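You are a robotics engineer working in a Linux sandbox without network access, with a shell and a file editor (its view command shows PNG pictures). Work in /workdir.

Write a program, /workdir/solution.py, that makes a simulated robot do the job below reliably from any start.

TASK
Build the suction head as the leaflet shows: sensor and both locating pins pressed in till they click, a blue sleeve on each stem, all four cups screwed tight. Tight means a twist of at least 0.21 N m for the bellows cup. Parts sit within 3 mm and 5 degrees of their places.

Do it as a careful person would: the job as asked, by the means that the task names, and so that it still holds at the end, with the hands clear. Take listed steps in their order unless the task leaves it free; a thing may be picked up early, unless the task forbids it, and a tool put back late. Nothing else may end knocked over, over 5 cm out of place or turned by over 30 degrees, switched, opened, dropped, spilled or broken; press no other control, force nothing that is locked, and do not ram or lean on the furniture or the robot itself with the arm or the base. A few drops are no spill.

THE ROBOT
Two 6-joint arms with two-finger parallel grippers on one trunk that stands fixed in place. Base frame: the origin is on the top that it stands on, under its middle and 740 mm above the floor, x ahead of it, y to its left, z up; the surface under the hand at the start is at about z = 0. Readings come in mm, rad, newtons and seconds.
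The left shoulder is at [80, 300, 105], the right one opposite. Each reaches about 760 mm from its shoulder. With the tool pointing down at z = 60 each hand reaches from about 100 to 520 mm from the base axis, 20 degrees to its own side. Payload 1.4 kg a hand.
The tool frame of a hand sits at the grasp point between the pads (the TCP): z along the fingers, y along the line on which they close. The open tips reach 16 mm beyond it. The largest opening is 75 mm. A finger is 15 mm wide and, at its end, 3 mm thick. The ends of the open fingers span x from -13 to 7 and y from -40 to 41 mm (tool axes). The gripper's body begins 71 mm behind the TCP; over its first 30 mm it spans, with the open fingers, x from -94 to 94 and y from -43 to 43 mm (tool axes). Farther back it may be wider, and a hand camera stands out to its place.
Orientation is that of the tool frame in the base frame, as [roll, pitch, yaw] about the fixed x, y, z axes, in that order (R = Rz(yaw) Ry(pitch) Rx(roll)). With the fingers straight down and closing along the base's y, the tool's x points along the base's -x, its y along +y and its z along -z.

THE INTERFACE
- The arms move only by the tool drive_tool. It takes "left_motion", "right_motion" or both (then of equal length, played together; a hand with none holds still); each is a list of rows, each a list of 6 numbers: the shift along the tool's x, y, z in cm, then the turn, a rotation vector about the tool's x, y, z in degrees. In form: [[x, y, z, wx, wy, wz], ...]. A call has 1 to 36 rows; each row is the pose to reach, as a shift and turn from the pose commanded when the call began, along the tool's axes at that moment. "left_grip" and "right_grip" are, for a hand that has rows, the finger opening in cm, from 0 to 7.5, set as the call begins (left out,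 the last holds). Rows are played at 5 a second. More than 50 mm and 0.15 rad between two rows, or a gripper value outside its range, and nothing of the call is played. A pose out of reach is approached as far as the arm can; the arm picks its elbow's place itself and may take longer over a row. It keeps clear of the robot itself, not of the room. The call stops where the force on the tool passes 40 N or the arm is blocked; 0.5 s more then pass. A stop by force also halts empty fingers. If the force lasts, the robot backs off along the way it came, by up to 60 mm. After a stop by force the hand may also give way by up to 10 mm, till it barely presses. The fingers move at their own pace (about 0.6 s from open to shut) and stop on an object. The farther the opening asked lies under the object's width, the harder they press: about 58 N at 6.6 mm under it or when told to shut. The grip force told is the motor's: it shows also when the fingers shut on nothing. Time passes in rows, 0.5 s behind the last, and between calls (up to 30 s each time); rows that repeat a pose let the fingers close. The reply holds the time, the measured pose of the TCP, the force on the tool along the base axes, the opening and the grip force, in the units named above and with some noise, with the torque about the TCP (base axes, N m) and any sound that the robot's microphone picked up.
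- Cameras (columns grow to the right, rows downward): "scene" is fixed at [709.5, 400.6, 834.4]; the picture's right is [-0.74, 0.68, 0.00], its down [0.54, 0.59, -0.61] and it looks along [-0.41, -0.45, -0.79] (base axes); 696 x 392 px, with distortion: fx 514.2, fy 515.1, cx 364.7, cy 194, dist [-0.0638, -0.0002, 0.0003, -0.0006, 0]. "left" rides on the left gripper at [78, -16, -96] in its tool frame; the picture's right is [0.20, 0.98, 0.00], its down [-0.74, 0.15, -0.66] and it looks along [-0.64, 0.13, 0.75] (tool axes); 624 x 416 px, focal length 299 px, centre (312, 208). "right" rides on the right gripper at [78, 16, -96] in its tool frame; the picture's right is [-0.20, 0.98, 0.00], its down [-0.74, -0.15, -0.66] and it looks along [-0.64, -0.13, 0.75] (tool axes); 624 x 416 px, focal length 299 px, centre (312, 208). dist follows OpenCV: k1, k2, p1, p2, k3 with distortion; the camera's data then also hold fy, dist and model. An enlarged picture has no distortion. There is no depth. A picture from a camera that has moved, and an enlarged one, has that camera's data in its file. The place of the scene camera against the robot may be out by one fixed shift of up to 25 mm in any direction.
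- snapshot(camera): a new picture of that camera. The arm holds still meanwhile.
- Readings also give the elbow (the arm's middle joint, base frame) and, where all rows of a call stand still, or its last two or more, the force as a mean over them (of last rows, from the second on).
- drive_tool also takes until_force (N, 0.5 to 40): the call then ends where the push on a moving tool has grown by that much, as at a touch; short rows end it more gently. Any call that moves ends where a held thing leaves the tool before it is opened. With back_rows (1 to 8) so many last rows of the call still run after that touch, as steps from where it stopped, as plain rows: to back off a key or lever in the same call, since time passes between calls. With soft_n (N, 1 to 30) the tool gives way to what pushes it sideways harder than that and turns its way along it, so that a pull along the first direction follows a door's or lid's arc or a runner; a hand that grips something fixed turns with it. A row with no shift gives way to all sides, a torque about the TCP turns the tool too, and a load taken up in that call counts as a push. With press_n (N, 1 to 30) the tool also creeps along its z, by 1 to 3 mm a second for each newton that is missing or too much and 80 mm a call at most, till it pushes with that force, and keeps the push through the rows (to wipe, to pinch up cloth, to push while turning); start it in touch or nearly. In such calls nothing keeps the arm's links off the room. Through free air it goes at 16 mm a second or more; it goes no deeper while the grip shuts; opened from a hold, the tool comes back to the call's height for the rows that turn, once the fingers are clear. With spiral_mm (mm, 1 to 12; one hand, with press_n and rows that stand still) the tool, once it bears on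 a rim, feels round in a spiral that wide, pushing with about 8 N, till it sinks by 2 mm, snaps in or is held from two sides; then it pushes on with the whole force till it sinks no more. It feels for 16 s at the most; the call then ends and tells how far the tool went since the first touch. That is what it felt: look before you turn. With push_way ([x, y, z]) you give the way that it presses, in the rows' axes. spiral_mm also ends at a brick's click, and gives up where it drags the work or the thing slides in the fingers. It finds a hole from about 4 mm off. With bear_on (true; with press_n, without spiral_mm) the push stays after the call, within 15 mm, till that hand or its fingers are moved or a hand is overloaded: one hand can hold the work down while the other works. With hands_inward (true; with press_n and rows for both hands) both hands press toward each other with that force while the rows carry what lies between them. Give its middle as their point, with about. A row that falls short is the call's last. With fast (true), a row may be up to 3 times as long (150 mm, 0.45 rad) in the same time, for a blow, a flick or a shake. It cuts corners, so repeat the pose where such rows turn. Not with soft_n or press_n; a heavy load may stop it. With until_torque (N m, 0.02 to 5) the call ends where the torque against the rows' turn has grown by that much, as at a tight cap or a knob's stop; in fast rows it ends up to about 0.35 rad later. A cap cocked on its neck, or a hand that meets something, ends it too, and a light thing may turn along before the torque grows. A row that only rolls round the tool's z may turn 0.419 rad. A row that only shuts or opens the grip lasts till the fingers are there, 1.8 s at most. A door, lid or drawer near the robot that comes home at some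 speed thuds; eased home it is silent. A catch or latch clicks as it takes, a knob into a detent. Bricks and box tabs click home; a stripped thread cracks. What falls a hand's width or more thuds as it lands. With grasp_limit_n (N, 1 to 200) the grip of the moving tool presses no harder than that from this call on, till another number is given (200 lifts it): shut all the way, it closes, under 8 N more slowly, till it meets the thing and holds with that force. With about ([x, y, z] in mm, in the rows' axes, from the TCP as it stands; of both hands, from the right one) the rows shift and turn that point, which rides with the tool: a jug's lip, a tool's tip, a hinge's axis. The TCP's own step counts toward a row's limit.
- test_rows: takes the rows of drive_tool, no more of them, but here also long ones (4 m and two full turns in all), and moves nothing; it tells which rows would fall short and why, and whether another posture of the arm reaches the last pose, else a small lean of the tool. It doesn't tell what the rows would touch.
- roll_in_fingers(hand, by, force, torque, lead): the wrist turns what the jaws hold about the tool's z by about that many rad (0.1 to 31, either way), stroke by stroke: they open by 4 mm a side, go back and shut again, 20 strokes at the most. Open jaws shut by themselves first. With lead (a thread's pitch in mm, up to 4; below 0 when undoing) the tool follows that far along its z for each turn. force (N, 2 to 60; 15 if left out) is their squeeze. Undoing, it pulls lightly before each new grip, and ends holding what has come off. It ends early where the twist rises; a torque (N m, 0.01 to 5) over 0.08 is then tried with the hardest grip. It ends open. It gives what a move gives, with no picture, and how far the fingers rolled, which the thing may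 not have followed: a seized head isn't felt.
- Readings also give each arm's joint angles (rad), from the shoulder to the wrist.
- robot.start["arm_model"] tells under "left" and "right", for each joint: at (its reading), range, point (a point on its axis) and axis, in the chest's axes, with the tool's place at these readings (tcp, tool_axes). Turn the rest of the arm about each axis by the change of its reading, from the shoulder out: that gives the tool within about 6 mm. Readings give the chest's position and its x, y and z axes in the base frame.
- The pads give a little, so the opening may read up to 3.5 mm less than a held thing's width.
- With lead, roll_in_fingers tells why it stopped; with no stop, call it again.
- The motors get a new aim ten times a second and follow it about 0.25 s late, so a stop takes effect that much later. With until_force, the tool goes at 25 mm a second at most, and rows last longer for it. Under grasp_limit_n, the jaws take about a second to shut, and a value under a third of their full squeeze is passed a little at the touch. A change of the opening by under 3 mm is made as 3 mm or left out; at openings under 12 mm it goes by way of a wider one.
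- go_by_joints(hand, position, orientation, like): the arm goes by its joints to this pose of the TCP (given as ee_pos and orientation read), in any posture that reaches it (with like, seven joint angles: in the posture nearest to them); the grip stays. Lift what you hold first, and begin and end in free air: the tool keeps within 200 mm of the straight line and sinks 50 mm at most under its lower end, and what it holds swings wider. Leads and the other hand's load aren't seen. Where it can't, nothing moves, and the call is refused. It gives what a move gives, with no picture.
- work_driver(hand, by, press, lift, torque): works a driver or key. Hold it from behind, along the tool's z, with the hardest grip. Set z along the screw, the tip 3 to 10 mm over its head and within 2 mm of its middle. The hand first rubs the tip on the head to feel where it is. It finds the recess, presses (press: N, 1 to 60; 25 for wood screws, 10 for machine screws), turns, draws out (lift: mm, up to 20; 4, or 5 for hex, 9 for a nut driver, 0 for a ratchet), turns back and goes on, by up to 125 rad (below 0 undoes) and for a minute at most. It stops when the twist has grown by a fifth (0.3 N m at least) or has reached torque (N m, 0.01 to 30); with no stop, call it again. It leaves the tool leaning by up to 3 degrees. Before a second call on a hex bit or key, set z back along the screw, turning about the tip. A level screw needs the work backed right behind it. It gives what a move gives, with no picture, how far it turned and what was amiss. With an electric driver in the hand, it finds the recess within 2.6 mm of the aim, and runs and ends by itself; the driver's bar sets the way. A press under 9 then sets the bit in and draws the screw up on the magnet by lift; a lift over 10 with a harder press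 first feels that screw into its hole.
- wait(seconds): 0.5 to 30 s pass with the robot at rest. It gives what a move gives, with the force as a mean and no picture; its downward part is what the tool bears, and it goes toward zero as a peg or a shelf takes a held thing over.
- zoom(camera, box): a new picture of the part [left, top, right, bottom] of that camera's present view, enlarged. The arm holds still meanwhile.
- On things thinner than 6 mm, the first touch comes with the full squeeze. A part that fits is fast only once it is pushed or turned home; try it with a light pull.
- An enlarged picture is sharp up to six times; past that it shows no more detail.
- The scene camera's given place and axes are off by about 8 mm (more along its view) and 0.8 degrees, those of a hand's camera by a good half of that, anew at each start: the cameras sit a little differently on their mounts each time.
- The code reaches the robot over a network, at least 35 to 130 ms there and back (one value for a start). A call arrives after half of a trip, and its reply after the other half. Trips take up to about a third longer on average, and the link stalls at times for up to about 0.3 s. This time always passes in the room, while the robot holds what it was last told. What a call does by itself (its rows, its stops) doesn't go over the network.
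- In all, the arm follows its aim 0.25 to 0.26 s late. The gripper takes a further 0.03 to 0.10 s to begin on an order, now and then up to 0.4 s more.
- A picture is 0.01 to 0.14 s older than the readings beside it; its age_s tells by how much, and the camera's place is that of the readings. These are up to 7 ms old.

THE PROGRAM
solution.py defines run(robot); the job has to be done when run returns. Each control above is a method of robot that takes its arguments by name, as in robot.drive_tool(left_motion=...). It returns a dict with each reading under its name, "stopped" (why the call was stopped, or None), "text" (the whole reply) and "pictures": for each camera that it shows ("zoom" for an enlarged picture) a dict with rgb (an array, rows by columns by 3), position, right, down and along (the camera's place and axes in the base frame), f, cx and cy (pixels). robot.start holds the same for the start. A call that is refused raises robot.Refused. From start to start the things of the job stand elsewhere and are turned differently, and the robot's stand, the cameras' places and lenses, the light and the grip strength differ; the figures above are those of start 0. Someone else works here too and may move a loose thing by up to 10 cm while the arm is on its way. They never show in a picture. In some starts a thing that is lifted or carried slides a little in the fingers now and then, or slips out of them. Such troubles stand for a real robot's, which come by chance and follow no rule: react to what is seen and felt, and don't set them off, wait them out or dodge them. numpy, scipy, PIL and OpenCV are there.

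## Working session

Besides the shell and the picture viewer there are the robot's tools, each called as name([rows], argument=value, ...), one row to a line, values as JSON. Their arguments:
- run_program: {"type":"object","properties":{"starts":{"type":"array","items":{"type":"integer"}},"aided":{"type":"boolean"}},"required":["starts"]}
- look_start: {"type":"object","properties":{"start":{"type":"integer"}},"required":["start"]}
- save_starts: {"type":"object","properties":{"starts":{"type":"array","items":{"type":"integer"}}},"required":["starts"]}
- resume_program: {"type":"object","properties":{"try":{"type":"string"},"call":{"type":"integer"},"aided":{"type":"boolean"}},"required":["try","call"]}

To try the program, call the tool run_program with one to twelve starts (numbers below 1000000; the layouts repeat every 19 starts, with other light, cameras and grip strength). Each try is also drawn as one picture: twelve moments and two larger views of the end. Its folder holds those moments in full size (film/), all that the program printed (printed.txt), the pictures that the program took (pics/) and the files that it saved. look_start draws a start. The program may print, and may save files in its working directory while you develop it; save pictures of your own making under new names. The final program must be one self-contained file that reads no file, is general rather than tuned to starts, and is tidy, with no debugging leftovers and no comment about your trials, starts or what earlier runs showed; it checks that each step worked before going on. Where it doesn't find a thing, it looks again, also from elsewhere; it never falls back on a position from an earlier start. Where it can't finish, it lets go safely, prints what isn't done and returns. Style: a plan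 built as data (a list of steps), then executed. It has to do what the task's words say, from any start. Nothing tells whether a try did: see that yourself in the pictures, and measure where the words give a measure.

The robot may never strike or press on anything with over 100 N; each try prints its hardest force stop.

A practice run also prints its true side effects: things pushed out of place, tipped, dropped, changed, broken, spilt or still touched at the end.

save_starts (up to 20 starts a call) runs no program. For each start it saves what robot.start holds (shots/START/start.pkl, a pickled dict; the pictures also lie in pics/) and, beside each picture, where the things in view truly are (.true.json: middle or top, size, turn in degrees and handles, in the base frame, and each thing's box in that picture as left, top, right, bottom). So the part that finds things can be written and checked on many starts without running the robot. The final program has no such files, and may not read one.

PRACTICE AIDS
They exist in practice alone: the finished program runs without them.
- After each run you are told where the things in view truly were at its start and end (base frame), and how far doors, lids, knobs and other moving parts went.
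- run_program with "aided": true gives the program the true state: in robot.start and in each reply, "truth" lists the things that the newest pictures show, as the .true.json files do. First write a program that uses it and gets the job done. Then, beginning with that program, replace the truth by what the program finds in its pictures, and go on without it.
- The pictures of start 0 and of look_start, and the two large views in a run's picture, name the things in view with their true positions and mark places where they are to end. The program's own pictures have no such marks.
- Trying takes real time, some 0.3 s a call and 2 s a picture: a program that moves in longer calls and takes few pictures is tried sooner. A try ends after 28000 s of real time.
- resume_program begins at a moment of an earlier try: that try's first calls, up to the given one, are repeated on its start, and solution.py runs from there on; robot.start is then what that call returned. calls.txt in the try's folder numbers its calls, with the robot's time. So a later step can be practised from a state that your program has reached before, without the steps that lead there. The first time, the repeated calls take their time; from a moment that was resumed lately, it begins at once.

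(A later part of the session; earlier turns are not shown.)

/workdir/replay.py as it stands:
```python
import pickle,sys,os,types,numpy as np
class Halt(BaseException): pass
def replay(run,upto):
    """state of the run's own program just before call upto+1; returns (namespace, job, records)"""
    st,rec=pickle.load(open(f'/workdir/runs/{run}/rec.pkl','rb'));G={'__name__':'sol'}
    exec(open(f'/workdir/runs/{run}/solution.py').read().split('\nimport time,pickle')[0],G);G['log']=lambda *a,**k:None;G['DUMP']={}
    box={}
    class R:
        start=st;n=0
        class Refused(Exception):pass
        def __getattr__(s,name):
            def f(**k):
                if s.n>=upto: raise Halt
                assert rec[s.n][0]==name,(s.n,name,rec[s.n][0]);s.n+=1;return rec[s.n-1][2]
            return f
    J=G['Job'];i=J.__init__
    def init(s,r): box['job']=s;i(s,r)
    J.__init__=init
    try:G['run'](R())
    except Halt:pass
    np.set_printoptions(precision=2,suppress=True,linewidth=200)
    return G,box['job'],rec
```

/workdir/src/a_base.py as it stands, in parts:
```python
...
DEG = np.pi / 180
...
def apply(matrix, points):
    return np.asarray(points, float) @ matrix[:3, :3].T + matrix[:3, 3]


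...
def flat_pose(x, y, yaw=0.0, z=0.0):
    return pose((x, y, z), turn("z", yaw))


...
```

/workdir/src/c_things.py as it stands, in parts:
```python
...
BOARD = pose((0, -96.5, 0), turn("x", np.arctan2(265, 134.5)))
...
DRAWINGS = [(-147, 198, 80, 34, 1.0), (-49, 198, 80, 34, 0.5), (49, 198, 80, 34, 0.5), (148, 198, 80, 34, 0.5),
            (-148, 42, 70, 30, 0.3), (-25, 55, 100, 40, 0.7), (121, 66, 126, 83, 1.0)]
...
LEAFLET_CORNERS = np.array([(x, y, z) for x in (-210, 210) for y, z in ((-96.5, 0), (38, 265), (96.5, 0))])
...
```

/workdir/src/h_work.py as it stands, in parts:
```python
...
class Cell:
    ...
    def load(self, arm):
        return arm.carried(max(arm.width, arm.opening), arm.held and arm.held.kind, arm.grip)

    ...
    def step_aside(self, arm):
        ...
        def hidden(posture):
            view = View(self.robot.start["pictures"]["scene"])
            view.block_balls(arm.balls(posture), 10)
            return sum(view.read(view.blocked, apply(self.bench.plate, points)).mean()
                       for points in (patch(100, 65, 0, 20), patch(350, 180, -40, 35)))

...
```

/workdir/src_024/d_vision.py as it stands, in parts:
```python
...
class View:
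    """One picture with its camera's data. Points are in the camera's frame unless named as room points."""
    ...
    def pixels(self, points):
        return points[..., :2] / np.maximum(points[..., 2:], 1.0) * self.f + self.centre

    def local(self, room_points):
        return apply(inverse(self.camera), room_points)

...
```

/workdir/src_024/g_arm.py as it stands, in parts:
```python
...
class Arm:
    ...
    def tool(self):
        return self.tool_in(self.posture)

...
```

run_program(starts=[101,263,224,232,212,247,289,303,270,318,271,272])

```text
start 101: the program ran to its end; ended at 63 s after 30 calls; force stops 0; side effects: none; picture: runs/031_start101/film.png
truly, at the start (base frame, mm): spacer sleeve middle [273.0, -99.0, 11.0], turned -34.0 degrees; spacer sleeve middle [360.0, -63.0, 11.0], turned -21.0 degrees; spacer sleeve middle [377.0, -381.0, 11.0], turned -45.0 degrees; spacer sleeve middle [445.0, -405.0, 11.0], turned -19.0 degrees; bellows cup middle [231.0, 4.0, 19.0], turned -97.0 degrees; bellows cup middle [70.0, -73.0, 19.0], turned -151.0 degrees; bellows cup middle [463.0, -456.0, 19.0], turned -140.0 degrees; locating pin middle [520.0, -202.0, 37.0], turned -134.0 degrees; locating pin middle [599.0, -279.0, 37.0], turned -134.0 degrees; part sensor middle [559.0, -241.0, 36.0], turned -134.0 degrees; pin holder middle [559.0, -241.0, 10.0], turned -44.0 degrees; leaflet middle [503.0, 33.0, 133.0], turned -47.0 degrees
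truly, at the end (base frame, mm): spacer sleeve middle [273.0, -99.0, 11.0], turned -34.0 degrees; spacer sleeve middle [360.0, -63.0, 11.0], turned -21.0 degrees; spacer sleeve middle [377.0, -381.0, 11.0], turned -45.0 degrees; spacer sleeve middle [445.0, -405.0, 11.0], turned -19.0 degrees; bellows cup middle [231.0, 4.0, 19.0], turned -97.0 degrees; bellows cup middle [70.0, -73.0, 19.0], turned -151.0 degrees; bellows cup middle [463.0, -456.0, 19.0], turned -140.0 degrees; bellows cup middle [525.0, -422.0, 19.0], turned -144.0 degrees; locating pin middle [520.0, -202.0, 37.0], turned -134.0 degrees; locating pin middle [599.0, -279.0, 37.0], turned -134.0 degrees; part sensor middle [559.0, -241.0, 36.0], turned -134.0 degrees; leaflet middle [503.0, 33.0, 133.0], turned -47.0 degrees
The suction head is built.
cpu 11 calls 30

start 263: the program ran to its end; ended at 339 s after 131 calls; force stops 0; side effects: none; picture: runs/031_start263/film.png
truly, at the start (base frame, mm): spacer sleeve middle [218.0, -185.0, 11.0], turned -41.0 degrees; spacer sleeve middle [156.0, -136.0, 11.0], turned -82.0 degrees; spacer sleeve middle [329.0, -302.0, 11.0], turned -56.0 degrees; spacer sleeve middle [368.0, -341.0, 11.0], turned -34.0 degrees; bellows cup middle [71.0, -103.0, 19.0], turned -111.0 degrees; bellows cup middle [169.0, 20.0, 19.0], turned -126.0 degrees; bellows cup middle [425.0, -510.0, 19.0], turned -168.0 degrees; bellows cup middle [509.0, -383.0, 19.0], turned -165.0 degrees; locating pin middle [553.0, -318.0, 37.0], turned -132.0 degrees; locating pin middle [635.0, -391.0, 37.0], turned -132.0 degrees; part sensor middle [594.0, -354.0, 36.0], turned -132.0 degrees; leaflet middle [456.0, -16.0, 133.0], turned -57.0 degrees
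truly, at the end (base frame, mm): spacer sleeve middle [218.0, -185.0, 11.0], turned -41.0 degrees; spacer sleeve middle [156.0, -136.0, 11.0], turned -82.0 degrees; spacer sleeve middle [329.0, -302.0, 11.0], turned -56.0 degrees; spacer sleeve middle [368.0, -341.0, 11.0], turned -34.0 degrees; bellows cup middle [71.0, -103.0, 19.0], turned -111.0 degrees; bellows cup middle [169.0, 20.0, 19.0], turned -126.0 degrees; bellows cup middle [425.0, -510.0, 19.0], turned -168.0 degrees; bellows cup middle [509.0, -383.0, 19.0], turned -165.0 degrees; locating pin middle [553.0, -318.0, 37.0], turned -132.0 degrees; locating pin middle [635.0, -391.0, 37.0], turned -132.0 degrees; part sensor middle [594.0, -354.0, 36.0], turned -132.0 degrees; leaflet middle [456.0, -16.0, 133.0], turned -57.0 degrees; pin holder middle [594.0, -354.0, 10.0], turned -42.0 degrees
SETBACK None None the right hand's camera does not make out the plate
SETBACK None None the plate and the leaflet are not to be seen
SETBACK None None the plate and the leaflet are not to be seen
SETBACK None None something holds the left hand back
SETBACK None None something holds the left hand back
SETBACK None None something holds the left hand back
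SETBACK None None the left arm stopped: stopped in row 3 (left hand): the arm was blocked (forearm on something outside); the commanded pose is now th
SETBACK None None the left arm stopped: stopped in row 3 (left hand): the arm was blocked; the commanded pose is now the measured one
SETBACK None None the left arm stopped: stopped in row 4 (left hand): the arm was blocked; the commanded pose is now the measured one
SETBACK None None the left arm stopped: stopped in row 3 (left hand): the arm was blocked; the commanded pose is now the measured one
Stopped: the left arm stopped: stopped in row 3 (left hand): the arm was blocked; the commanded pose is now the measured one. Not done: find the plate and the parts.
The hand is not clear yet: the left arm stopped: stopped in row 3 (left hand): the arm was blocked; the commanded pose is now the measured one.
cpu 151 calls 131

start 224: the program ran to its end; ended at 84 s after 35 calls; force stops 0; side effects: none; picture: runs/031_start224/film.png
truly, at the start (base frame, mm): spacer sleeve middle [196.0, -147.0, 11.0], turned -74.0 degrees; spacer sleeve middle [255.0, -95.0, 11.0], turned -18.0 degrees; spacer sleeve middle [473.0, -392.0, 11.0], turned -76.0 degrees; spacer sleeve middle [432.0, -322.0, 11.0], turned -20.0 degrees; bellows cup middle [119.0, -174.0, 19.0], turned -173.0 degrees; bellows cup middle [587.0, -414.0, 19.0], turned -107.0 degrees; bellows cup middle [525.0, -453.0, 19.0], turned -162.0 degrees; locating pin middle [475.0, -232.0, 37.0], turned -104.0 degrees; locating pin middle [582.0, -258.0, 37.0], turned -104.0 degrees; part sensor middle [528.0, -245.0, 36.0], turned -104.0 degrees; leaflet middle [517.0, 34.0, 133.0], turned -44.0 degrees
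truly, at the end (base frame, mm): spacer sleeve middle [196.0, -147.0, 11.0], turned -74.0 degrees; spacer sleeve middle [255.0, -95.0, 11.0], turned -18.0 degrees; spacer sleeve middle [473.0, -392.0, 11.0], turned -76.0 degrees; spacer sleeve middle [432.0, -322.0, 11.0], turned -20.0 degrees; bellows cup middle [119.0, -174.0, 19.0], turned -173.0 degrees; bellows cup middle [587.0, -414.0, 19.0], turned -107.0 degrees; bellows cup middle [525.0, -453.0, 19.0], turned -162.0 degrees; locating pin middle [475.0, -232.0, 37.0], turned -104.0 degrees; locating pin middle [582.0, -258.0, 37.0], turned -104.0 degrees; part sensor middle [528.0, -245.0, 36.0], turned -104.0 degrees; leaflet middle [517.0, 34.0, 133.0], turned -44.0 degrees; pin holder middle [528.0, -245.0, 10.0], turned -14.0 degrees
The suction head is built.
cpu 21 calls 35

start 232: the program ran to its end; ended at 58 s after 27 calls; force stops 0; side effects: none; picture: runs/031_start232/film.png
truly, at the start (base frame, mm): spacer sleeve middle [307.0, 236.0, 11.0], turned -95.0 degrees; spacer sleeve middle [338.0, 291.0, 11.0], turned -123.0 degrees; spacer sleeve middle [235.0, 20.0, 11.0], turned -50.0 degrees; bellows cup middle [251.0, 243.0, 19.0], turned 142.0 degrees; bellows cup middle [426.0, 267.0, 19.0], turned -165.0 degrees; bellows cup middle [294.0, -210.0, 19.0], turned -169.0 degrees; locating pin middle [430.0, -124.0, 37.0], turned 150.0 degrees; locating pin middle [374.0, -219.0, 37.0], turned 150.0 degrees; part sensor middle [402.0, -171.0, 36.0], turned 150.0 degrees; pin holder middle [402.0, -171.0, 10.0], turned -120.0 degrees; leaflet middle [566.0, 223.0, 133.0], turned -90.0 degrees
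truly, at the end (base frame, mm): spacer sleeve middle [307.0, 236.0, 11.0], turned -95.0 degrees; spacer sleeve middle [338.0, 291.0, 11.0], turned -123.0 degrees; spacer sleeve middle [105.0, -21.0, 11.0], turned -86.0 degrees; spacer sleeve middle [235.0, 20.0, 11.0], turned -50.0 degrees; bellows cup middle [251.0, 243.0, 19.0], turned 142.0 degrees; bellows cup middle [426.0, 267.0, 19.0], turned -165.0 degrees; bellows cup middle [294.0, -210.0, 19.0], turned -169.0 degrees; bellows cup middle [212.0, -161.0, 19.0], turned -148.0 degrees; locating pin middle [430.0, -124.0, 37.0], turned 150.0 degrees; locating pin middle [374.0, -219.0, 37.0], turned 150.0 degrees; part sensor middle [402.0, -171.0, 36.0], turned 150.0 degrees; pin holder middle [402.0, -171.0, 10.0], turned -120.0 degrees; leaflet middle [566.0, 223.0, 133.0], turned -90.0 degrees
The suction head is built.
cpu 8 calls 27

start 212: the program ran to its end; ended at 58 s after 29 calls; force stops 0; side effects: none; picture: runs/031_start212/film.png
truly, at the start (base frame, mm): spacer sleeve middle [232.0, 283.0, 11.0], turned -150.0 degrees; spacer sleeve middle [436.0, 216.0, 11.0], turned -102.0 degrees; spacer sleeve middle [79.0, -10.0, 11.0], turned -109.0 degrees; bellows cup middle [309.0, 311.0, 19.0], turned 148.0 degrees; bellows cup middle [454.0, 311.0, 19.0], turned 109.0 degrees; bellows cup middle [60.0, -147.0, 19.0], turned 116.0 degrees; bellows cup middle [93.0, -92.0, 19.0], turned 131.0 degrees; locating pin middle [298.0, -79.0, 37.0], turned 125.0 degrees; locating pin middle [208.0, -142.0, 37.0], turned 125.0 degrees; part sensor middle [253.0, -111.0, 36.0], turned 125.0 degrees; pin holder middle [253.0, -111.0, 10.0], turned -145.0 degrees; leaflet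 middle [578.0, 48.0, 133.0], turned -123.0 degrees
truly, at the end (base frame, mm): spacer sleeve middle [232.0, 283.0, 11.0], turned -150.0 degrees; spacer sleeve middle [436.0, 216.0, 11.0], turned -102.0 degrees; spacer sleeve middle [79.0, -10.0, 11.0], turned -109.0 degrees; spacer sleeve middle [188.0, 51.0, 11.0], turned -109.0 degrees; bellows cup middle [309.0, 311.0, 19.0], turned 148.0 degrees; bellows cup middle [454.0, 311.0, 19.0], turned 109.0 degrees; bellows cup middle [93.0, -92.0, 19.0], turned 131.0 degrees; locating pin middle [298.0, -79.0, 37.0], turned 125.0 degrees; locating pin middle [208.0, -142.0, 37.0], turned 125.0 degrees; part sensor middle [253.0, -111.0, 36.0], turned 125.0 degrees; pin holder middle [253.0, -111.0, 10.0], turned -145.0 degrees
The suction head is built.
cpu 10 calls 29

start 247: the program ran to its end; ended at 52 s after 26 calls; force stops 0; side effects: none; picture: runs/031_start247/film.png
truly, at the start (base frame, mm): spacer sleeve middle [498.0, 76.0, 11.0], turned 171.0 degrees; spacer sleeve middle [538.0, -44.0, 11.0], turned -178.0 degrees; spacer sleeve middle [278.0, 68.0, 11.0], turned -176.0 degrees; spacer sleeve middle [211.0, 36.0, 11.0], turned -164.0 degrees; bellows cup middle [623.0, 10.0, 19.0], turned 122.0 degrees; bellows cup middle [616.0, -59.0, 19.0], turned 78.0 degrees; bellows cup middle [181.0, 94.0, 19.0], turned 69.0 degrees; bellows cup middle [87.0, 72.0, 19.0], turned 54.0 degrees; locating pin middle [260.0, -161.0, 37.0], turned 73.0 degrees; locating pin middle [154.0, -129.0, 37.0], turned 73.0 degrees; part sensor middle [207.0, -145.0, 36.0], turned 73.0 degrees; leaflet middle [436.0, -341.0, 133.0], turned -177.0 degrees; pin holder middle [207.0, -145.0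, 10.0], turned 163.0 degrees
truly, at the end (base frame, mm): spacer sleeve middle [498.0, 76.0, 11.0], turned 171.0 degrees; spacer sleeve middle [538.0, -44.0, 11.0], turned -178.0 degrees; spacer sleeve middle [278.0, 68.0, 11.0], turned -176.0 degrees; spacer sleeve middle [211.0, 36.0, 11.0], turned -164.0 degrees; bellows cup middle [623.0, 10.0, 19.0], turned 122.0 degrees; bellows cup middle [616.0, -59.0, 19.0], turned 78.0 degrees; bellows cup middle [181.0, 94.0, 19.0], turned 69.0 degrees; bellows cup middle [87.0, 72.0, 19.0], turned 54.0 degrees; locating pin middle [260.0, -161.0, 37.0], turned 73.0 degrees; locating pin middle [154.0, -129.0, 37.0], turned 73.0 degrees; part sensor middle [207.0, -145.0, 36.0], turned 73.0 degrees; pin holder middle [207.0, -145.0, 10.0], turned 163.0 degrees; leaflet middle [436.0, -341.0, 133.0], turned -177.0 degrees
The suction head is built.
cpu 7 calls 26

start 289: the program ran to its end; ended at 123 s after 64 calls; force stops 0; side effects: none; picture: runs/031_start289/film.png
truly, at the start (base frame, mm): spacer sleeve middle [307.0, 236.0, 11.0], turned -95.0 degrees; spacer sleeve middle [338.0, 291.0, 11.0], turned -123.0 degrees; spacer sleeve middle [105.0, -21.0, 11.0], turned -86.0 degrees; spacer sleeve middle [235.0, 20.0, 11.0], turned -50.0 degrees; bellows cup middle [251.0, 243.0, 19.0], turned 142.0 degrees; bellows cup middle [426.0, 267.0, 19.0], turned -165.0 degrees; bellows cup middle [294.0, -210.0, 19.0], turned -169.0 degrees; bellows cup middle [212.0, -161.0, 19.0], turned -148.0 degrees; locating pin middle [430.0, -124.0, 37.0], turned 150.0 degrees; locating pin middle [374.0, -219.0, 37.0], turned 150.0 degrees; part sensor middle [402.0, -171.0, 36.0], turned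 150.0 degrees; pin holder middle [402.0, -171.0, 10.0], turned -120.0 degrees; leaflet middle [566.0, 223.0, 133.0], turned -90.0 degrees
truly, at the end (base frame, mm): spacer sleeve middle [307.0, 236.0, 11.0], turned -95.0 degrees; spacer sleeve middle [338.0, 291.0, 11.0], turned -123.0 degrees; spacer sleeve middle [105.0, -21.0, 11.0], turned -86.0 degrees; bellows cup middle [251.0, 243.0, 19.0], turned 142.0 degrees; bellows cup middle [426.0, 267.0, 19.0], turned -165.0 degrees; bellows cup middle [294.0, -210.0, 19.0], turned -169.0 degrees; bellows cup middle [212.0, -161.0, 19.0], turned -148.0 degrees; locating pin middle [430.0, -124.0, 37.0], turned 150.0 degrees; locating pin middle [374.0, -219.0, 37.0], turned 150.0 degrees; part sensor middle [402.0, -171.0, 36.0], turned 150.0 degrees; pin holder middle [402.0, -171.0, 10.0], turned -120.0 degrees
SETBACK None None the left hand's camera does not make out the plate
The suction head is built.
cpu 32 calls 64

start 303: the program ran to its end; ended at 53 s after 28 calls; force stops 0; side effects: none; picture: runs/031_start303/film.png
truly, at the start (base frame, mm): spacer sleeve middle [353.0, 398.0, 11.0], turned -63.0 degrees; spacer sleeve middle [207.0, 326.0, 11.0], turned -89.0 degrees; spacer sleeve middle [147.0, 101.0, 11.0], turned -73.0 degrees; spacer sleeve middle [226.0, 30.0, 11.0], turned -84.0 degrees; bellows cup middle [231.0, 470.0, 19.0], turned 172.0 degrees; bellows cup middle [297.0, 490.0, 19.0], turned -166.0 degrees; bellows cup middle [143.0, 47.0, 19.0], turned -147.0 degrees; bellows cup middle [438.0, -49.0, 19.0], turned 169.0 degrees; locating pin middle [413.0, 131.0, 37.0], turned -163.0 degrees; locating pin middle [445.0, 26.0, 37.0], turned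 -163.0 degrees; part sensor middle [429.0, 79.0, 36.0], turned -163.0 degrees; leaflet middle [594.0, 286.0, 133.0], turned -89.0 degrees; pin holder middle [429.0, 79.0, 10.0], turned -73.0 degrees
truly, at the end (base frame, mm): spacer sleeve middle [353.0, 398.0, 11.0], turned -63.0 degrees; spacer sleeve middle [207.0, 326.0, 11.0], turned -89.0 degrees; spacer sleeve middle [147.0, 101.0, 11.0], turned -73.0 degrees; spacer sleeve middle [226.0, 30.0, 11.0], turned -84.0 degrees; bellows cup middle [143.0, 47.0, 19.0], turned -147.0 degrees; bellows cup middle [438.0, -49.0, 19.0], turned 169.0 degrees; locating pin middle [413.0, 131.0, 37.0], turned -163.0 degrees; locating pin middle [445.0, 26.0, 37.0], turned -163.0 degrees; part sensor middle [429.0, 79.0, 36.0], turned -163.0 degrees; leaflet middle [594.0, 286.0, 133.0], turned -89.0 degrees; pin holder middle [429.0, 79.0, 10.0], turned -73.0 degrees
The suction head is built.
cpu 8 calls 28

start 270: the program ran to its end; ended at 57 s after 27 calls; force stops 0; side effects: none; picture: runs/031_start270/film.png
truly, at the start (base frame, mm): spacer sleeve middle [307.0, 236.0, 11.0], turned -95.0 degrees; spacer sleeve middle [338.0, 291.0, 11.0], turned -123.0 degrees; spacer sleeve middle [105.0, -21.0, 11.0], turned -86.0 degrees; bellows cup middle [251.0, 243.0, 19.0], turned 142.0 degrees; bellows cup middle [426.0, 267.0, 19.0], turned -165.0 degrees; bellows cup middle [212.0, -161.0, 19.0], turned -148.0 degrees; locating pin middle [430.0, -124.0, 37.0], turned 150.0 degrees; locating pin middle [374.0, -219.0, 37.0], turned 150.0 degrees; part sensor middle [402.0, -171.0, 36.0], turned 150.0 degrees; pin holder middle [402.0, -171.0, 10.0], turned -120.0 degrees; leaflet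 middle [566.0, 223.0, 133.0], turned -90.0 degrees
truly, at the end (base frame, mm): spacer sleeve middle [307.0, 236.0, 11.0], turned -95.0 degrees; spacer sleeve middle [338.0, 291.0, 11.0], turned -123.0 degrees; spacer sleeve middle [105.0, -21.0, 11.0], turned -86.0 degrees; spacer sleeve middle [235.0, 20.0, 11.0], turned -50.0 degrees; bellows cup middle [251.0, 243.0, 19.0], turned 142.0 degrees; bellows cup middle [426.0, 267.0, 19.0], turned -165.0 degrees; bellows cup middle [294.0, -210.0, 19.0], turned -169.0 degrees; locating pin middle [430.0, -124.0, 37.0], turned 150.0 degrees; locating pin middle [374.0, -219.0, 37.0], turned 150.0 degrees; part sensor middle [402.0, -171.0, 36.0], turned 150.0 degrees; pin holder middle [402.0, -171.0, 10.0], turned -120.0 degrees; leaflet middle [566.0, 223.0, 133.0], turned -90.0 degrees
The suction head is built.
cpu 8 calls 27

start 318: the program ran to its end; ended at 51 s after 27 calls; force stops 0; side effects: none; picture: runs/031_start318/film.png
truly, at the start (base frame, mm): spacer sleeve middle [263.0, -201.0, 11.0], turned -44.0 degrees; spacer sleeve middle [161.0, -112.0, 11.0], turned -76.0 degrees; spacer sleeve middle [373.0, -405.0, 11.0], turned -69.0 degrees; spacer sleeve middle [435.0, -376.0, 11.0], turned -76.0 degrees; bellows cup middle [84.0, -90.0, 19.0], turned -157.0 degrees; bellows cup middle [252.0, -8.0, 19.0], turned -168.0 degrees; bellows cup middle [361.0, -497.0, 19.0], turned -100.0 degrees; bellows cup middle [456.0, -445.0, 19.0], turned -153.0 degrees; locating pin middle [475.0, -221.0, 37.0], turned -104.0 degrees; locating pin middle [581.0, -248.0, 37.0], turned -104.0 degrees; part sensor middle [528.0, -234.0, 36.0], turned -104.0 degrees; pin holder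 middle [528.0, -234.0, 10.0], turned -14.0 degrees; leaflet middle [535.0, 19.0, 133.0], turned -43.0 degrees
truly, at the end (base frame, mm): spacer sleeve middle [263.0, -201.0, 11.0], turned -44.0 degrees; spacer sleeve middle [161.0, -112.0, 11.0], turned -76.0 degrees; spacer sleeve middle [373.0, -405.0, 11.0], turned -69.0 degrees; spacer sleeve middle [435.0, -376.0, 11.0], turned -76.0 degrees; bellows cup middle [84.0, -90.0, 19.0], turned -157.0 degrees; bellows cup middle [252.0, -8.0, 19.0], turned -168.0 degrees; bellows cup middle [361.0, -497.0, 19.0], turned -100.0 degrees; bellows cup middle [456.0, -445.0, 19.0], turned -153.0 degrees; locating pin middle [475.0, -221.0, 37.0], turned -104.0 degrees; locating pin middle [581.0, -248.0, 37.0], turned -104.0 degrees; part sensor middle [528.0, -234.0, 36.0], turned -104.0 degrees; leaflet middle [535.0, 19.0, 133.0], turned -43.0 degrees; pin holder middle [528.0, -234.0, 10.0], turned -14.0 degrees
The suction head is built.
cpu 8 calls 27

start 271: the program ran to its end; ended at 57 s after 28 calls; force stops 0; side effects: none; picture: runs/031_start271/film.png
truly, at the start (base frame, mm): spacer sleeve middle [115.0, -125.0, 11.0], turned -23.0 degrees; spacer sleeve middle [371.0, -52.0, 11.0], turned -48.0 degrees; spacer sleeve middle [320.0, -431.0, 11.0], turned -51.0 degrees; bellows cup middle [52.0, -77.0, 19.0], turned -101.0 degrees; bellows cup middle [311.0, 4.0, 19.0], turned -140.0 degrees; bellows cup middle [381.0, -412.0, 19.0], turned -113.0 degrees; bellows cup middle [474.0, -448.0, 19.0], turned -168.0 degrees; locating pin middle [553.0, -276.0, 37.0], turned -149.0 degrees; locating pin middle [609.0, -371.0, 37.0], turned -149.0 degrees; part sensor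 middle [581.0, -324.0, 36.0], turned -149.0 degrees; leaflet middle [548.0, -19.0, 133.0], turned -44.0 degrees
truly, at the end (base frame, mm): spacer sleeve middle [115.0, -125.0, 11.0], turned -23.0 degrees; spacer sleeve middle [371.0, -52.0, 11.0], turned -48.0 degrees; spacer sleeve middle [320.0, -431.0, 11.0], turned -51.0 degrees; bellows cup middle [52.0, -77.0, 19.0], turned -101.0 degrees; bellows cup middle [311.0, 4.0, 19.0], turned -140.0 degrees; bellows cup middle [381.0, -412.0, 19.0], turned -113.0 degrees; bellows cup middle [474.0, -448.0, 19.0], turned -168.0 degrees; locating pin middle [553.0, -276.0, 37.0], turned -149.0 degrees; locating pin middle [609.0, -371.0, 37.0], turned -149.0 degrees; part sensor middle [581.0, -324.0, 36.0], turned -149.0 degrees; leaflet middle [548.0, -19.0, 133.0], turned -44.0 degrees; pin holder middle [581.0, -324.0, 10.0], turned -59.0 degrees
The suction head is built.
cpu 8 calls 28

start 272: the program ran to its end; ended at 59 s after 30 calls; force stops 0; side effects: none; picture: runs/031_start272/film.png
truly, at the start (base frame, mm): spacer sleeve middle [273.0, -99.0, 11.0], turned -34.0 degrees; spacer sleeve middle [360.0, -63.0, 11.0], turned -21.0 degrees; spacer sleeve middle [377.0, -381.0, 11.0], turned -45.0 degrees; spacer sleeve middle [445.0, -405.0, 11.0], turned -19.0 degrees; bellows cup middle [231.0, 4.0, 19.0], turned -97.0 degrees; bellows cup middle [70.0, -73.0, 19.0], turned -151.0 degrees; bellows cup middle [463.0, -456.0, 19.0], turned -140.0 degrees; bellows cup middle [525.0, -422.0, 19.0], turned -144.0 degrees; locating pin middle [520.0, -202.0, 37.0], turned -134.0 degrees; locating pin middle [599.0, -279.0, 37.0], turned -134.0 degrees; part sensor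 middle [559.0, -241.0, 36.0], turned -134.0 degrees; pin holder middle [559.0, -241.0, 10.0], turned -44.0 degrees; leaflet middle [503.0, 33.0, 133.0], turned -47.0 degrees
truly, at the end (base frame, mm): spacer sleeve middle [273.0, -99.0, 11.0], turned -34.0 degrees; spacer sleeve middle [360.0, -63.0, 11.0], turned -21.0 degrees; spacer sleeve middle [377.0, -381.0, 11.0], turned -45.0 degrees; spacer sleeve middle [445.0, -405.0, 11.0], turned -19.0 degrees; bellows cup middle [231.0, 4.0, 19.0], turned -97.0 degrees; bellows cup middle [70.0, -73.0, 19.0], turned -151.0 degrees; bellows cup middle [463.0, -456.0, 19.0], turned -140.0 degrees; bellows cup middle [525.0, -422.0, 19.0], turned -144.0 degrees; locating pin middle [520.0, -202.0, 37.0], turned -134.0 degrees; locating pin middle [599.0, -279.0, 37.0], turned -134.0 degrees; part sensor middle [559.0, -241.0, 36.0], turned -134.0 degrees; leaflet middle [503.0, 33.0, 133.0], turned -47.0 degrees
The suction head is built.
cpu 11 calls 30
```

```bash
cd /workdir && for s in 101 224 232 212 247 289 303 270 318 271 272; do echo "== $s true leaflet $(python - <<E
import pickle
R,L=pickle.load(open('u3.pkl','rb'));t=L[$s%19];print(t['centre'][:2],t['yaw'])
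E
)"; grep -E "found|leaflet|scene|\] plate|SETB" runs/031_start$s/log.txt | cut -c1-130; done; grep -E "found|leaflet|scene|plate|SETB" runs/031_start263/log.txt | cut -c1-130 | head -40
```

```text
== 101 true leaflet [503.0, 33.0] -47.0
[1] found 0.53 0.58 [ 336. -183.] -45.00 [472.13  53.13] -46.50
[6] found 0.64 0.58 [ 339. -201.] -43.50 [473.51  52.61] -46.50
[9] found 0.75 0.58 [ 342. -198.] -40.50 [476.83  50.12] -46.50
[22] leaflet 0.38 [500.83  46.12] -46.50
[25] scene 0.52 [24. -8.] [ -3.77 -10.2   -1.4 ] [0.25 0.2  0.56] 0.94 130 #7
[26] leaflet 0.59 [504.83  42.12] -46.50
[29] leaflet 0.58 [504.83  42.12] -46.50
[29] plate [ 358.4  -192.44   58.  ] -44.55 6
== 224 true leaflet [517.0, 34.0] -44.0
[1] found 0.94 0.16 [ 369. -216.] -45.00 [529.13  16.13] -46.50
[6] found 0.94 0.33 [ 369. -216.] -45.00 [497.13  56.13] -43.50
[9] found 0.94 0.33 [ 369. -216.] -45.00 [497.13  56.13] -43.50
[12] found 0.94 0.33 [ 369. -216.] -45.00 [497.13  56.13] -43.50
[15] found 0.94 0.33 [ 369. -216.] -45.00 [497.13  56.13] -43.50
[27] leaflet 0.45 [521.13  40.13] -40.50
[30] scene 0.95 [-10.  26.] [ -9.86   5.24 -10.99] [-0.24 -0.63  0.04] 0.87 338 #7
[31] leaflet 0.10 [521.13  40.13] -40.50
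[34] leaflet 0.10 [521.13  40.13] -40.50
[34] plate [ 359.45 -191.36   58.  ] -44.79 9
== 232 true leaflet [566.0, 223.0] -90.0
[1] found 0.88 0.26 [291.  90.] -90.00 [791. 262.] -81.00
[6] found 0.88 0.58 [291.  90.] -90.00 [551. 174.] -90.00
[19] leaflet 0.46 [571. 222.] -87.00
[22] scene 0.87 [26. 26.] [-18.92   5.46  -4.79] [-0.57 -0.84 -0.29] 0.95 367 #7
[23] leaflet 0.58 [575. 218.] -91.50
[26] leaflet 0.58 [575. 218.] -91.50
[26] plate [318.29 107.49  58.  ] -90.22 8
== 212 true leaflet [578.0, 48.0] -123.0
[1] found 0.19 0.14 [252.  51.] -43.50 [638.51 196.61] -24.00
[6] found 0.53 0.56 [303.  54.] -133.50 [584.61  31.49] -123.00
[9] found 0.81 0.55 [303.  54.] -135.00 [587.13  33.87] -123.00
[21] leaflet 0.43 [587.13  45.87] -120.00
[24] scene 0.97 [ 0. 12.] [-7.09 11.71 -5.64] [-0.06  0.51  0.14] 0.98 381 #7
[25] leaflet 0.55 [583.13  45.87] -123.00
[28] leaflet 0.55 [583.13  45.87] -123.00
[28] plate [300.63  67.2   58.  ] -135.61 9
== 247 true leaflet [436.0, -341.0] -177.0
[1] found 0.91 0.29 [330. -99.] 180.00 [ 402. -379.] -178.50
[6] found 0.91 0.64 [330. -99.] 180.00 [ 394. -387.] -175.50
[18] leaflet 0.51 [ 442. -347.] -177.00
[21] scene 0.90 [30. 32.] [ 11.64   5.16 -21.8 ] [-1.28  0.14 -0.87] 0.84 324 #7
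[22] leaflet 0.62 [ 442. -347.] -177.00
[25] leaflet 0.62 [ 442. -347.] -177.00
[25] plate [359.94 -67.81  58.  ] -179.55 11
== 289 true leaflet [566.0, 223.0] -90.0
[1] found 0.35 0.36 [300. 141.] -90.00 [552. 257.] -90.00
[6] found 0.63 0.36 [348. 111.] -79.50 [554.98 257.67] -90.00
[9] found 0.71 0.35 [558.  66.] 153.00 [361.8 -17.3] 132.00
[12] found 0.71 0.35 [558.  66.] 153.00 [361.8 -17.3] 132.00
[36] SETBACK None None the left hand's camera does not make out the plate
[39] found 0.41 0.46 [303. 138.] -90.00 [571. 246.] -88.50
[44] found 0.69 0.50 [345. 105.] -85.50 [572.08 244.54] -88.50
[56] leaflet 0.42 [588.08 224.54] -85.50
[59] scene 0.96 [ 16. -28.] [-0.19 -5.06  1.64] [0.44 0.1  0.91] 0.94 343 #31
[60] leaflet 0.51 [588.08 212.54] -88.50
[63] leaflet 0.51 [588.08 212.54] -88.50
[63] plate [319.13 107.59  58.  ] -89.94 8
== 303 true leaflet [594.0, 286.0] -89.0
[1] found 0.27 0.40 [330. 201.] -97.50 [611.43 277.84] -90.00
[6] found 0.86 0.48 [330. 207.] -87.00 [609.59 270.7 ] -90.00
[20] leaflet 0.53 [601.59 286.7 ] -88.50
[23] scene 0.57 [-6. 10.] [-7.98  4.15 -2.81] [-0.33  0.29 -0.61] 0.73 254 #7
[24] leaflet 0.51 [601.59 290.7 ] -90.00
[27] leaflet 0.51 [601.59 290.7 ] -90.00
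[27] plate [318.24 209.62  58.  ] -90.25 8
== 270 true leaflet [566.0, 223.0] -90.0
[1] found 0.75 0.38 [336.  84.] -85.50 [587.08 159.54] -84.00
[6] found 0.75 0.53 [336.  84.] -85.50 [587.08 159.54] -84.00
[19] leaflet 0.52 [567.08 223.54] -88.50
[22] scene 0.74 [-18.  24.] [ 2.75  0.29 12.06] [-0.3   0.2   0.05] 0.60 231 #7
[23] leaflet 0.54 [567.08 175.54] -85.50
[26] leaflet 0.53 [567.08 175.54] -85.50
[26] plate [318.76 108.25  58.  ] -90.02 0
== 318 true leaflet [535.0, 19.0] -43.0
[1] found 0.75 0.38 [ 348. -216.] -45.00 [528.13  12.13] -46.50
[6] found 0.89 0.57 [ 351. -216.] -43.50 [529.51   1.61] -43.50
[19] leaflet 0.51 [537.51  25.61] -42.00
[22] scene 0.97 [ 8. 26.] [20.48 -2.57  1.04] [ 0.64 -0.49 -0.18] 0.89 346 #7
[23] leaflet 0.57 [537.51  25.61] -42.00
[26] leaflet 0.57 [537.51  25.61] -42.00
[26] plate [ 358.28 -191.72   58.  ] -44.33 11
== 271 true leaflet [548.0, -19.0] -44.0
[1] found 0.70 0.54 [ 336. -192.] -46.50 [525.61  -9.49] -45.00
[6] found 0.70 0.54 [ 336. -192.] -46.50 [525.61  -9.49] -45.00
[20] leaflet 0.49 [545.61  -9.49] -40.50
[23] scene 0.71 [22. -2.] [21.58 -7.86 11.67] [ 0.31 -1.66 -0.73] 0.98 189 #7
[24] leaflet 0.56 [549.61  -9.49] -43.50
[27] leaflet 0.55 [549.61  -9.49] -43.50
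[27] plate [ 357.82 -192.81   58.  ] -43.60 4
== 272 true leaflet [503.0, 33.0] -47.0
[1] found 0.53 0.57 [ 366. -198.] -43.50 [516.51  27.61] -48.00
[6] found 0.65 0.59 [ 342. -204.] -43.50 [516.51  29.61] -48.00
[9] found 0.79 0.59 [ 342. -201.] -43.50 [516.51  28.61] -48.00
[22] leaflet 0.42 [508.51  40.61] -46.50
[25] scene 0.80 [-6.  4.] [-16.98  -2.78 -18.05] [-0.4   0.66 -0.13] 0.84 292 #7
[26] leaflet 0.57 [504.51  40.61] -46.50
[29] leaflet 0.57 [504.51  40.61] -46.50
[29] plate [ 358.51 -192.85   58.  ] -44.72 11
[1] found 0.55 0.16 [ 423. -207.] 36.00 [378.66  47.71] 63.00
[6] found 0.55 0.16 [ 423. -207.] 36.00 [366.66  35.71] 63.00
[9] found 0.55 0.16 [ 423. -207.] 33.00 [367.61  36.6 ] 61.50
[12] found 0.55 0.16 [ 423. -207.] 33.00 [367.61  36.6 ] 61.50
[16] found 0.55 0.25 [ 423. -207.] 33.00 [ 167.61 -147.4 ] 45.00
[19] found 0.55 0.25 [ 423. -207.] 33.00 [ 167.61 -147.4 ] 45.00
[22] found 0.55 0.25 [ 423. -207.] 33.00 [ 167.61 -147.4 ] 45.00
[25]   plate [6.07 6.67 0.36] [-0.54  0.36 -0.02] 0.28 121 #1
[25]   plate [37.07 25.7   2.72] [-2.4  -6.22  8.52] 0.26 126 #2
[27]   plate [1.19 5.29 3.63] [-0.28  0.79 -1.33] 0.36 189 #3
[27]   plate [-27.77  13.47  26.99] [-1.41  1.13  5.7 ] 0.29 146 #4
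[29]   plate [ 6.03 -5.19  0.81] [ 1.33 -1.39 -1.06] 0.31 183 #5
[29]   plate [-15.22  12.37  14.15] [ 2.41 -0.17  8.76] 0.22 130 #6
[31]   plate [-2.29  0.18  2.87] [-0.27  2.66 -0.6 ] 0.29 154 #7
[31]   plate [ 3.09 19.31 10.05] [ 2.88 -1.52  4.01] 0.27 126 #8
[33]   plate [-7.4   4.71 -0.11] [-0.87  1.01 -1.28] 0.26 131 #9
[33]   plate [-1.44 25.91 11.42] [-2.69 -7.29  8.92] 0.32 150 #10
[35]   plate [6.93 7.49 2.05] [-0.14 -0.89 -0.46] 0.28 135 #11
[35]   plate [ 59.88  36.   -32.29] [ 3.83 -1.34  6.16] 0.24 116 #12
[37]   plate [ 3.28  3.03 -1.29] [ 0.17 -0.39  0.58] 0.20 98 #13
[37]   plate [31.36 19.44  6.59] [-1.29 -0.12  3.01] 0.24 110 #14
[39]   plate [-1.69 -4.27  2.23] [-0.01  0.46 -0.88] 0.25 110 #15
[39]   plate [38.18 15.88 -5.35] [-2.57 -8.36  0.71] 0.20 105 #16
[41]   plate [ 6.5   0.14 -3.79] [ 1.73  0.66 -0.45] 0.22 115 #17
[41]   plate [51.55 32.74  7.58] [-5.48 -1.08 -4.53] 0.29 121 #18
[43]   plate [ 6.7  -4.77  0.81] [-0.82 -0.64 -0.93] 0.27 122 #19
[43]   plate [43.87 20.18 -2.21] [-5.6  -6.79 -3.4 ] 0.27 147 #20
[45]   plate [-6.08  4.22 -3.78] [-1.47  0.29  0.1 ] 0.25 120 #21
[45]   plate [47.48 30.51 -9.32] [-5.43 -0.88 -1.19] 0.33 128 #22
[47]   plate [5.89 4.92 1.34] [-0.2  -0.11 -1.5 ] 0.32 167 #23
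[47]   plate [33.59 21.01  6.43] [ 0.12 -1.14 -1.18] 0.28 137 #24
[47] SETBACK None None the right hand's camera does not make out the plate
[50] found 0.57 0.16 [ 423. -210.] 36.00 [378.66  48.71] 63.00
[55] found 0.81 0.17 [ 411. -189.] 43.50 [ 248.49 -131.39] 66.00
[58] found 0.81 0.17 [ 408. -189.] 43.50 [ 245.49 -123.39] 61.50
[62] found 0.81 0.20 [ 408. -189.] 43.50 [ 185.49 -131.39] 43.50
[65] found 0.81 0.20 [ 408. -189.] 43.50 [ 185.49 -131.39] 43.50
[68] found 0.81 0.20 [ 408. -189.] 43.50 [ 185.49 -131.39] 43.50
[71] found 0.81 0.20 [ 408. -189.] 43.50 [ 185.49 -131.39] 43.50
[71] SETBACK None None the plate and the leaflet are not to be seen
```

View /workdir/runs/031_start263/film.png

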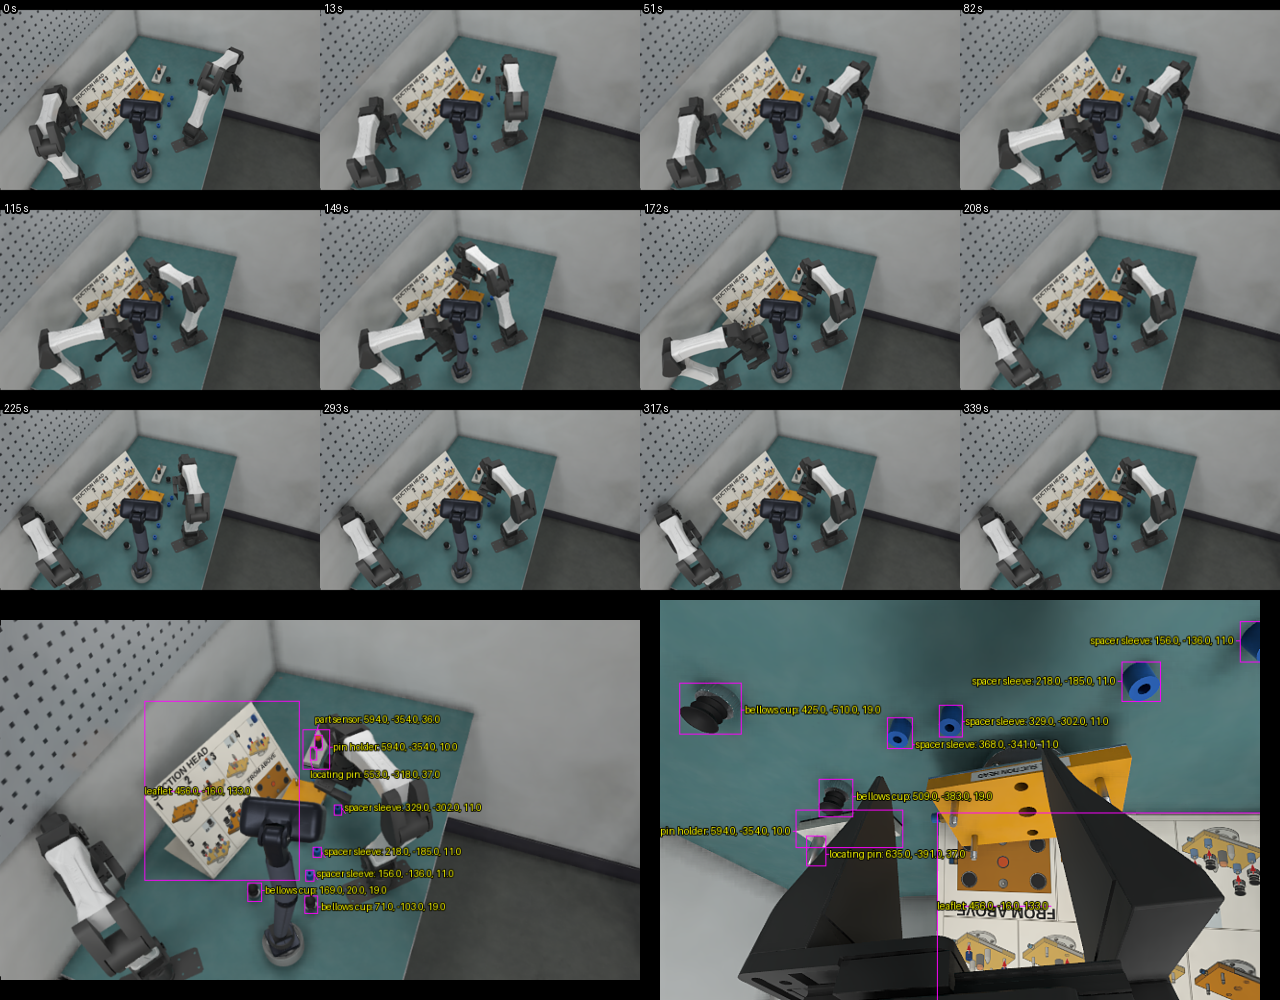

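```bash
cd /workdir && cat > u6.py <<'E'
from replay import *
import cv2
R,L=pickle.load(open('u3.pkl','rb'));ims=[]
for run,n in (('031_start318',19),('031_start247',18)):
    G,j,rec=replay(run,n);globals().update({k:G[k] for k in 'View apply flat_pose DEG BOARD LEAFLET_CORNERS line DRAWINGS'.split()})
    a=j.busy;v=View(rec[n-1][2]['pictures'][a.hand]);v.camera=a.tool@a.mount;t=L[int(run[9:])%19];print(t)
    im=cv2.resize(v.rgb,None,fx=2,fy=2,interpolation=cv2.INTER_CUBIC)
    for place,col in ((flat_pose(*t['centre'][:2],t['yaw']*DEG),(0,255,0)),(j.bench.leaflet,(255,0,0))):
        for u,w,W,H,_ in DRAWINGS+[(0,148.5,420,297,0)]:
            P=apply(place@BOARD,[(u+i*W/2,w+k*H/2,0) for i,k in ((1,1),(1,-1),(-1,-1),(-1,1))])
            cv2.polylines(im,[np.int32((v.pixels(v.local(P))+.5)*2)],True,col,1)
    ims.append(im)
cv2.imwrite('v/a.png',np.vstack(ims)[...,::-1])
E
python u6.py
```

```text
{'name': 'leaflet', 'centre': [535.0, 19.0, 133.0], 'size': [420.0, 193.0, 265.0], 'yaw': -43.0, 'tilt': 0, 'foot_top_z': [0.0, 265.0], 'box': [480, 132, 624, 416]}
{'name': 'leaflet', 'centre': [436.0, -341.0, 133.0], 'size': [420.0, 193.0, 265.0], 'yaw': -177.0, 'tilt': 0, 'foot_top_z': [0.0, 265.0], 'box': [0, 0, 356, 416]}
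```

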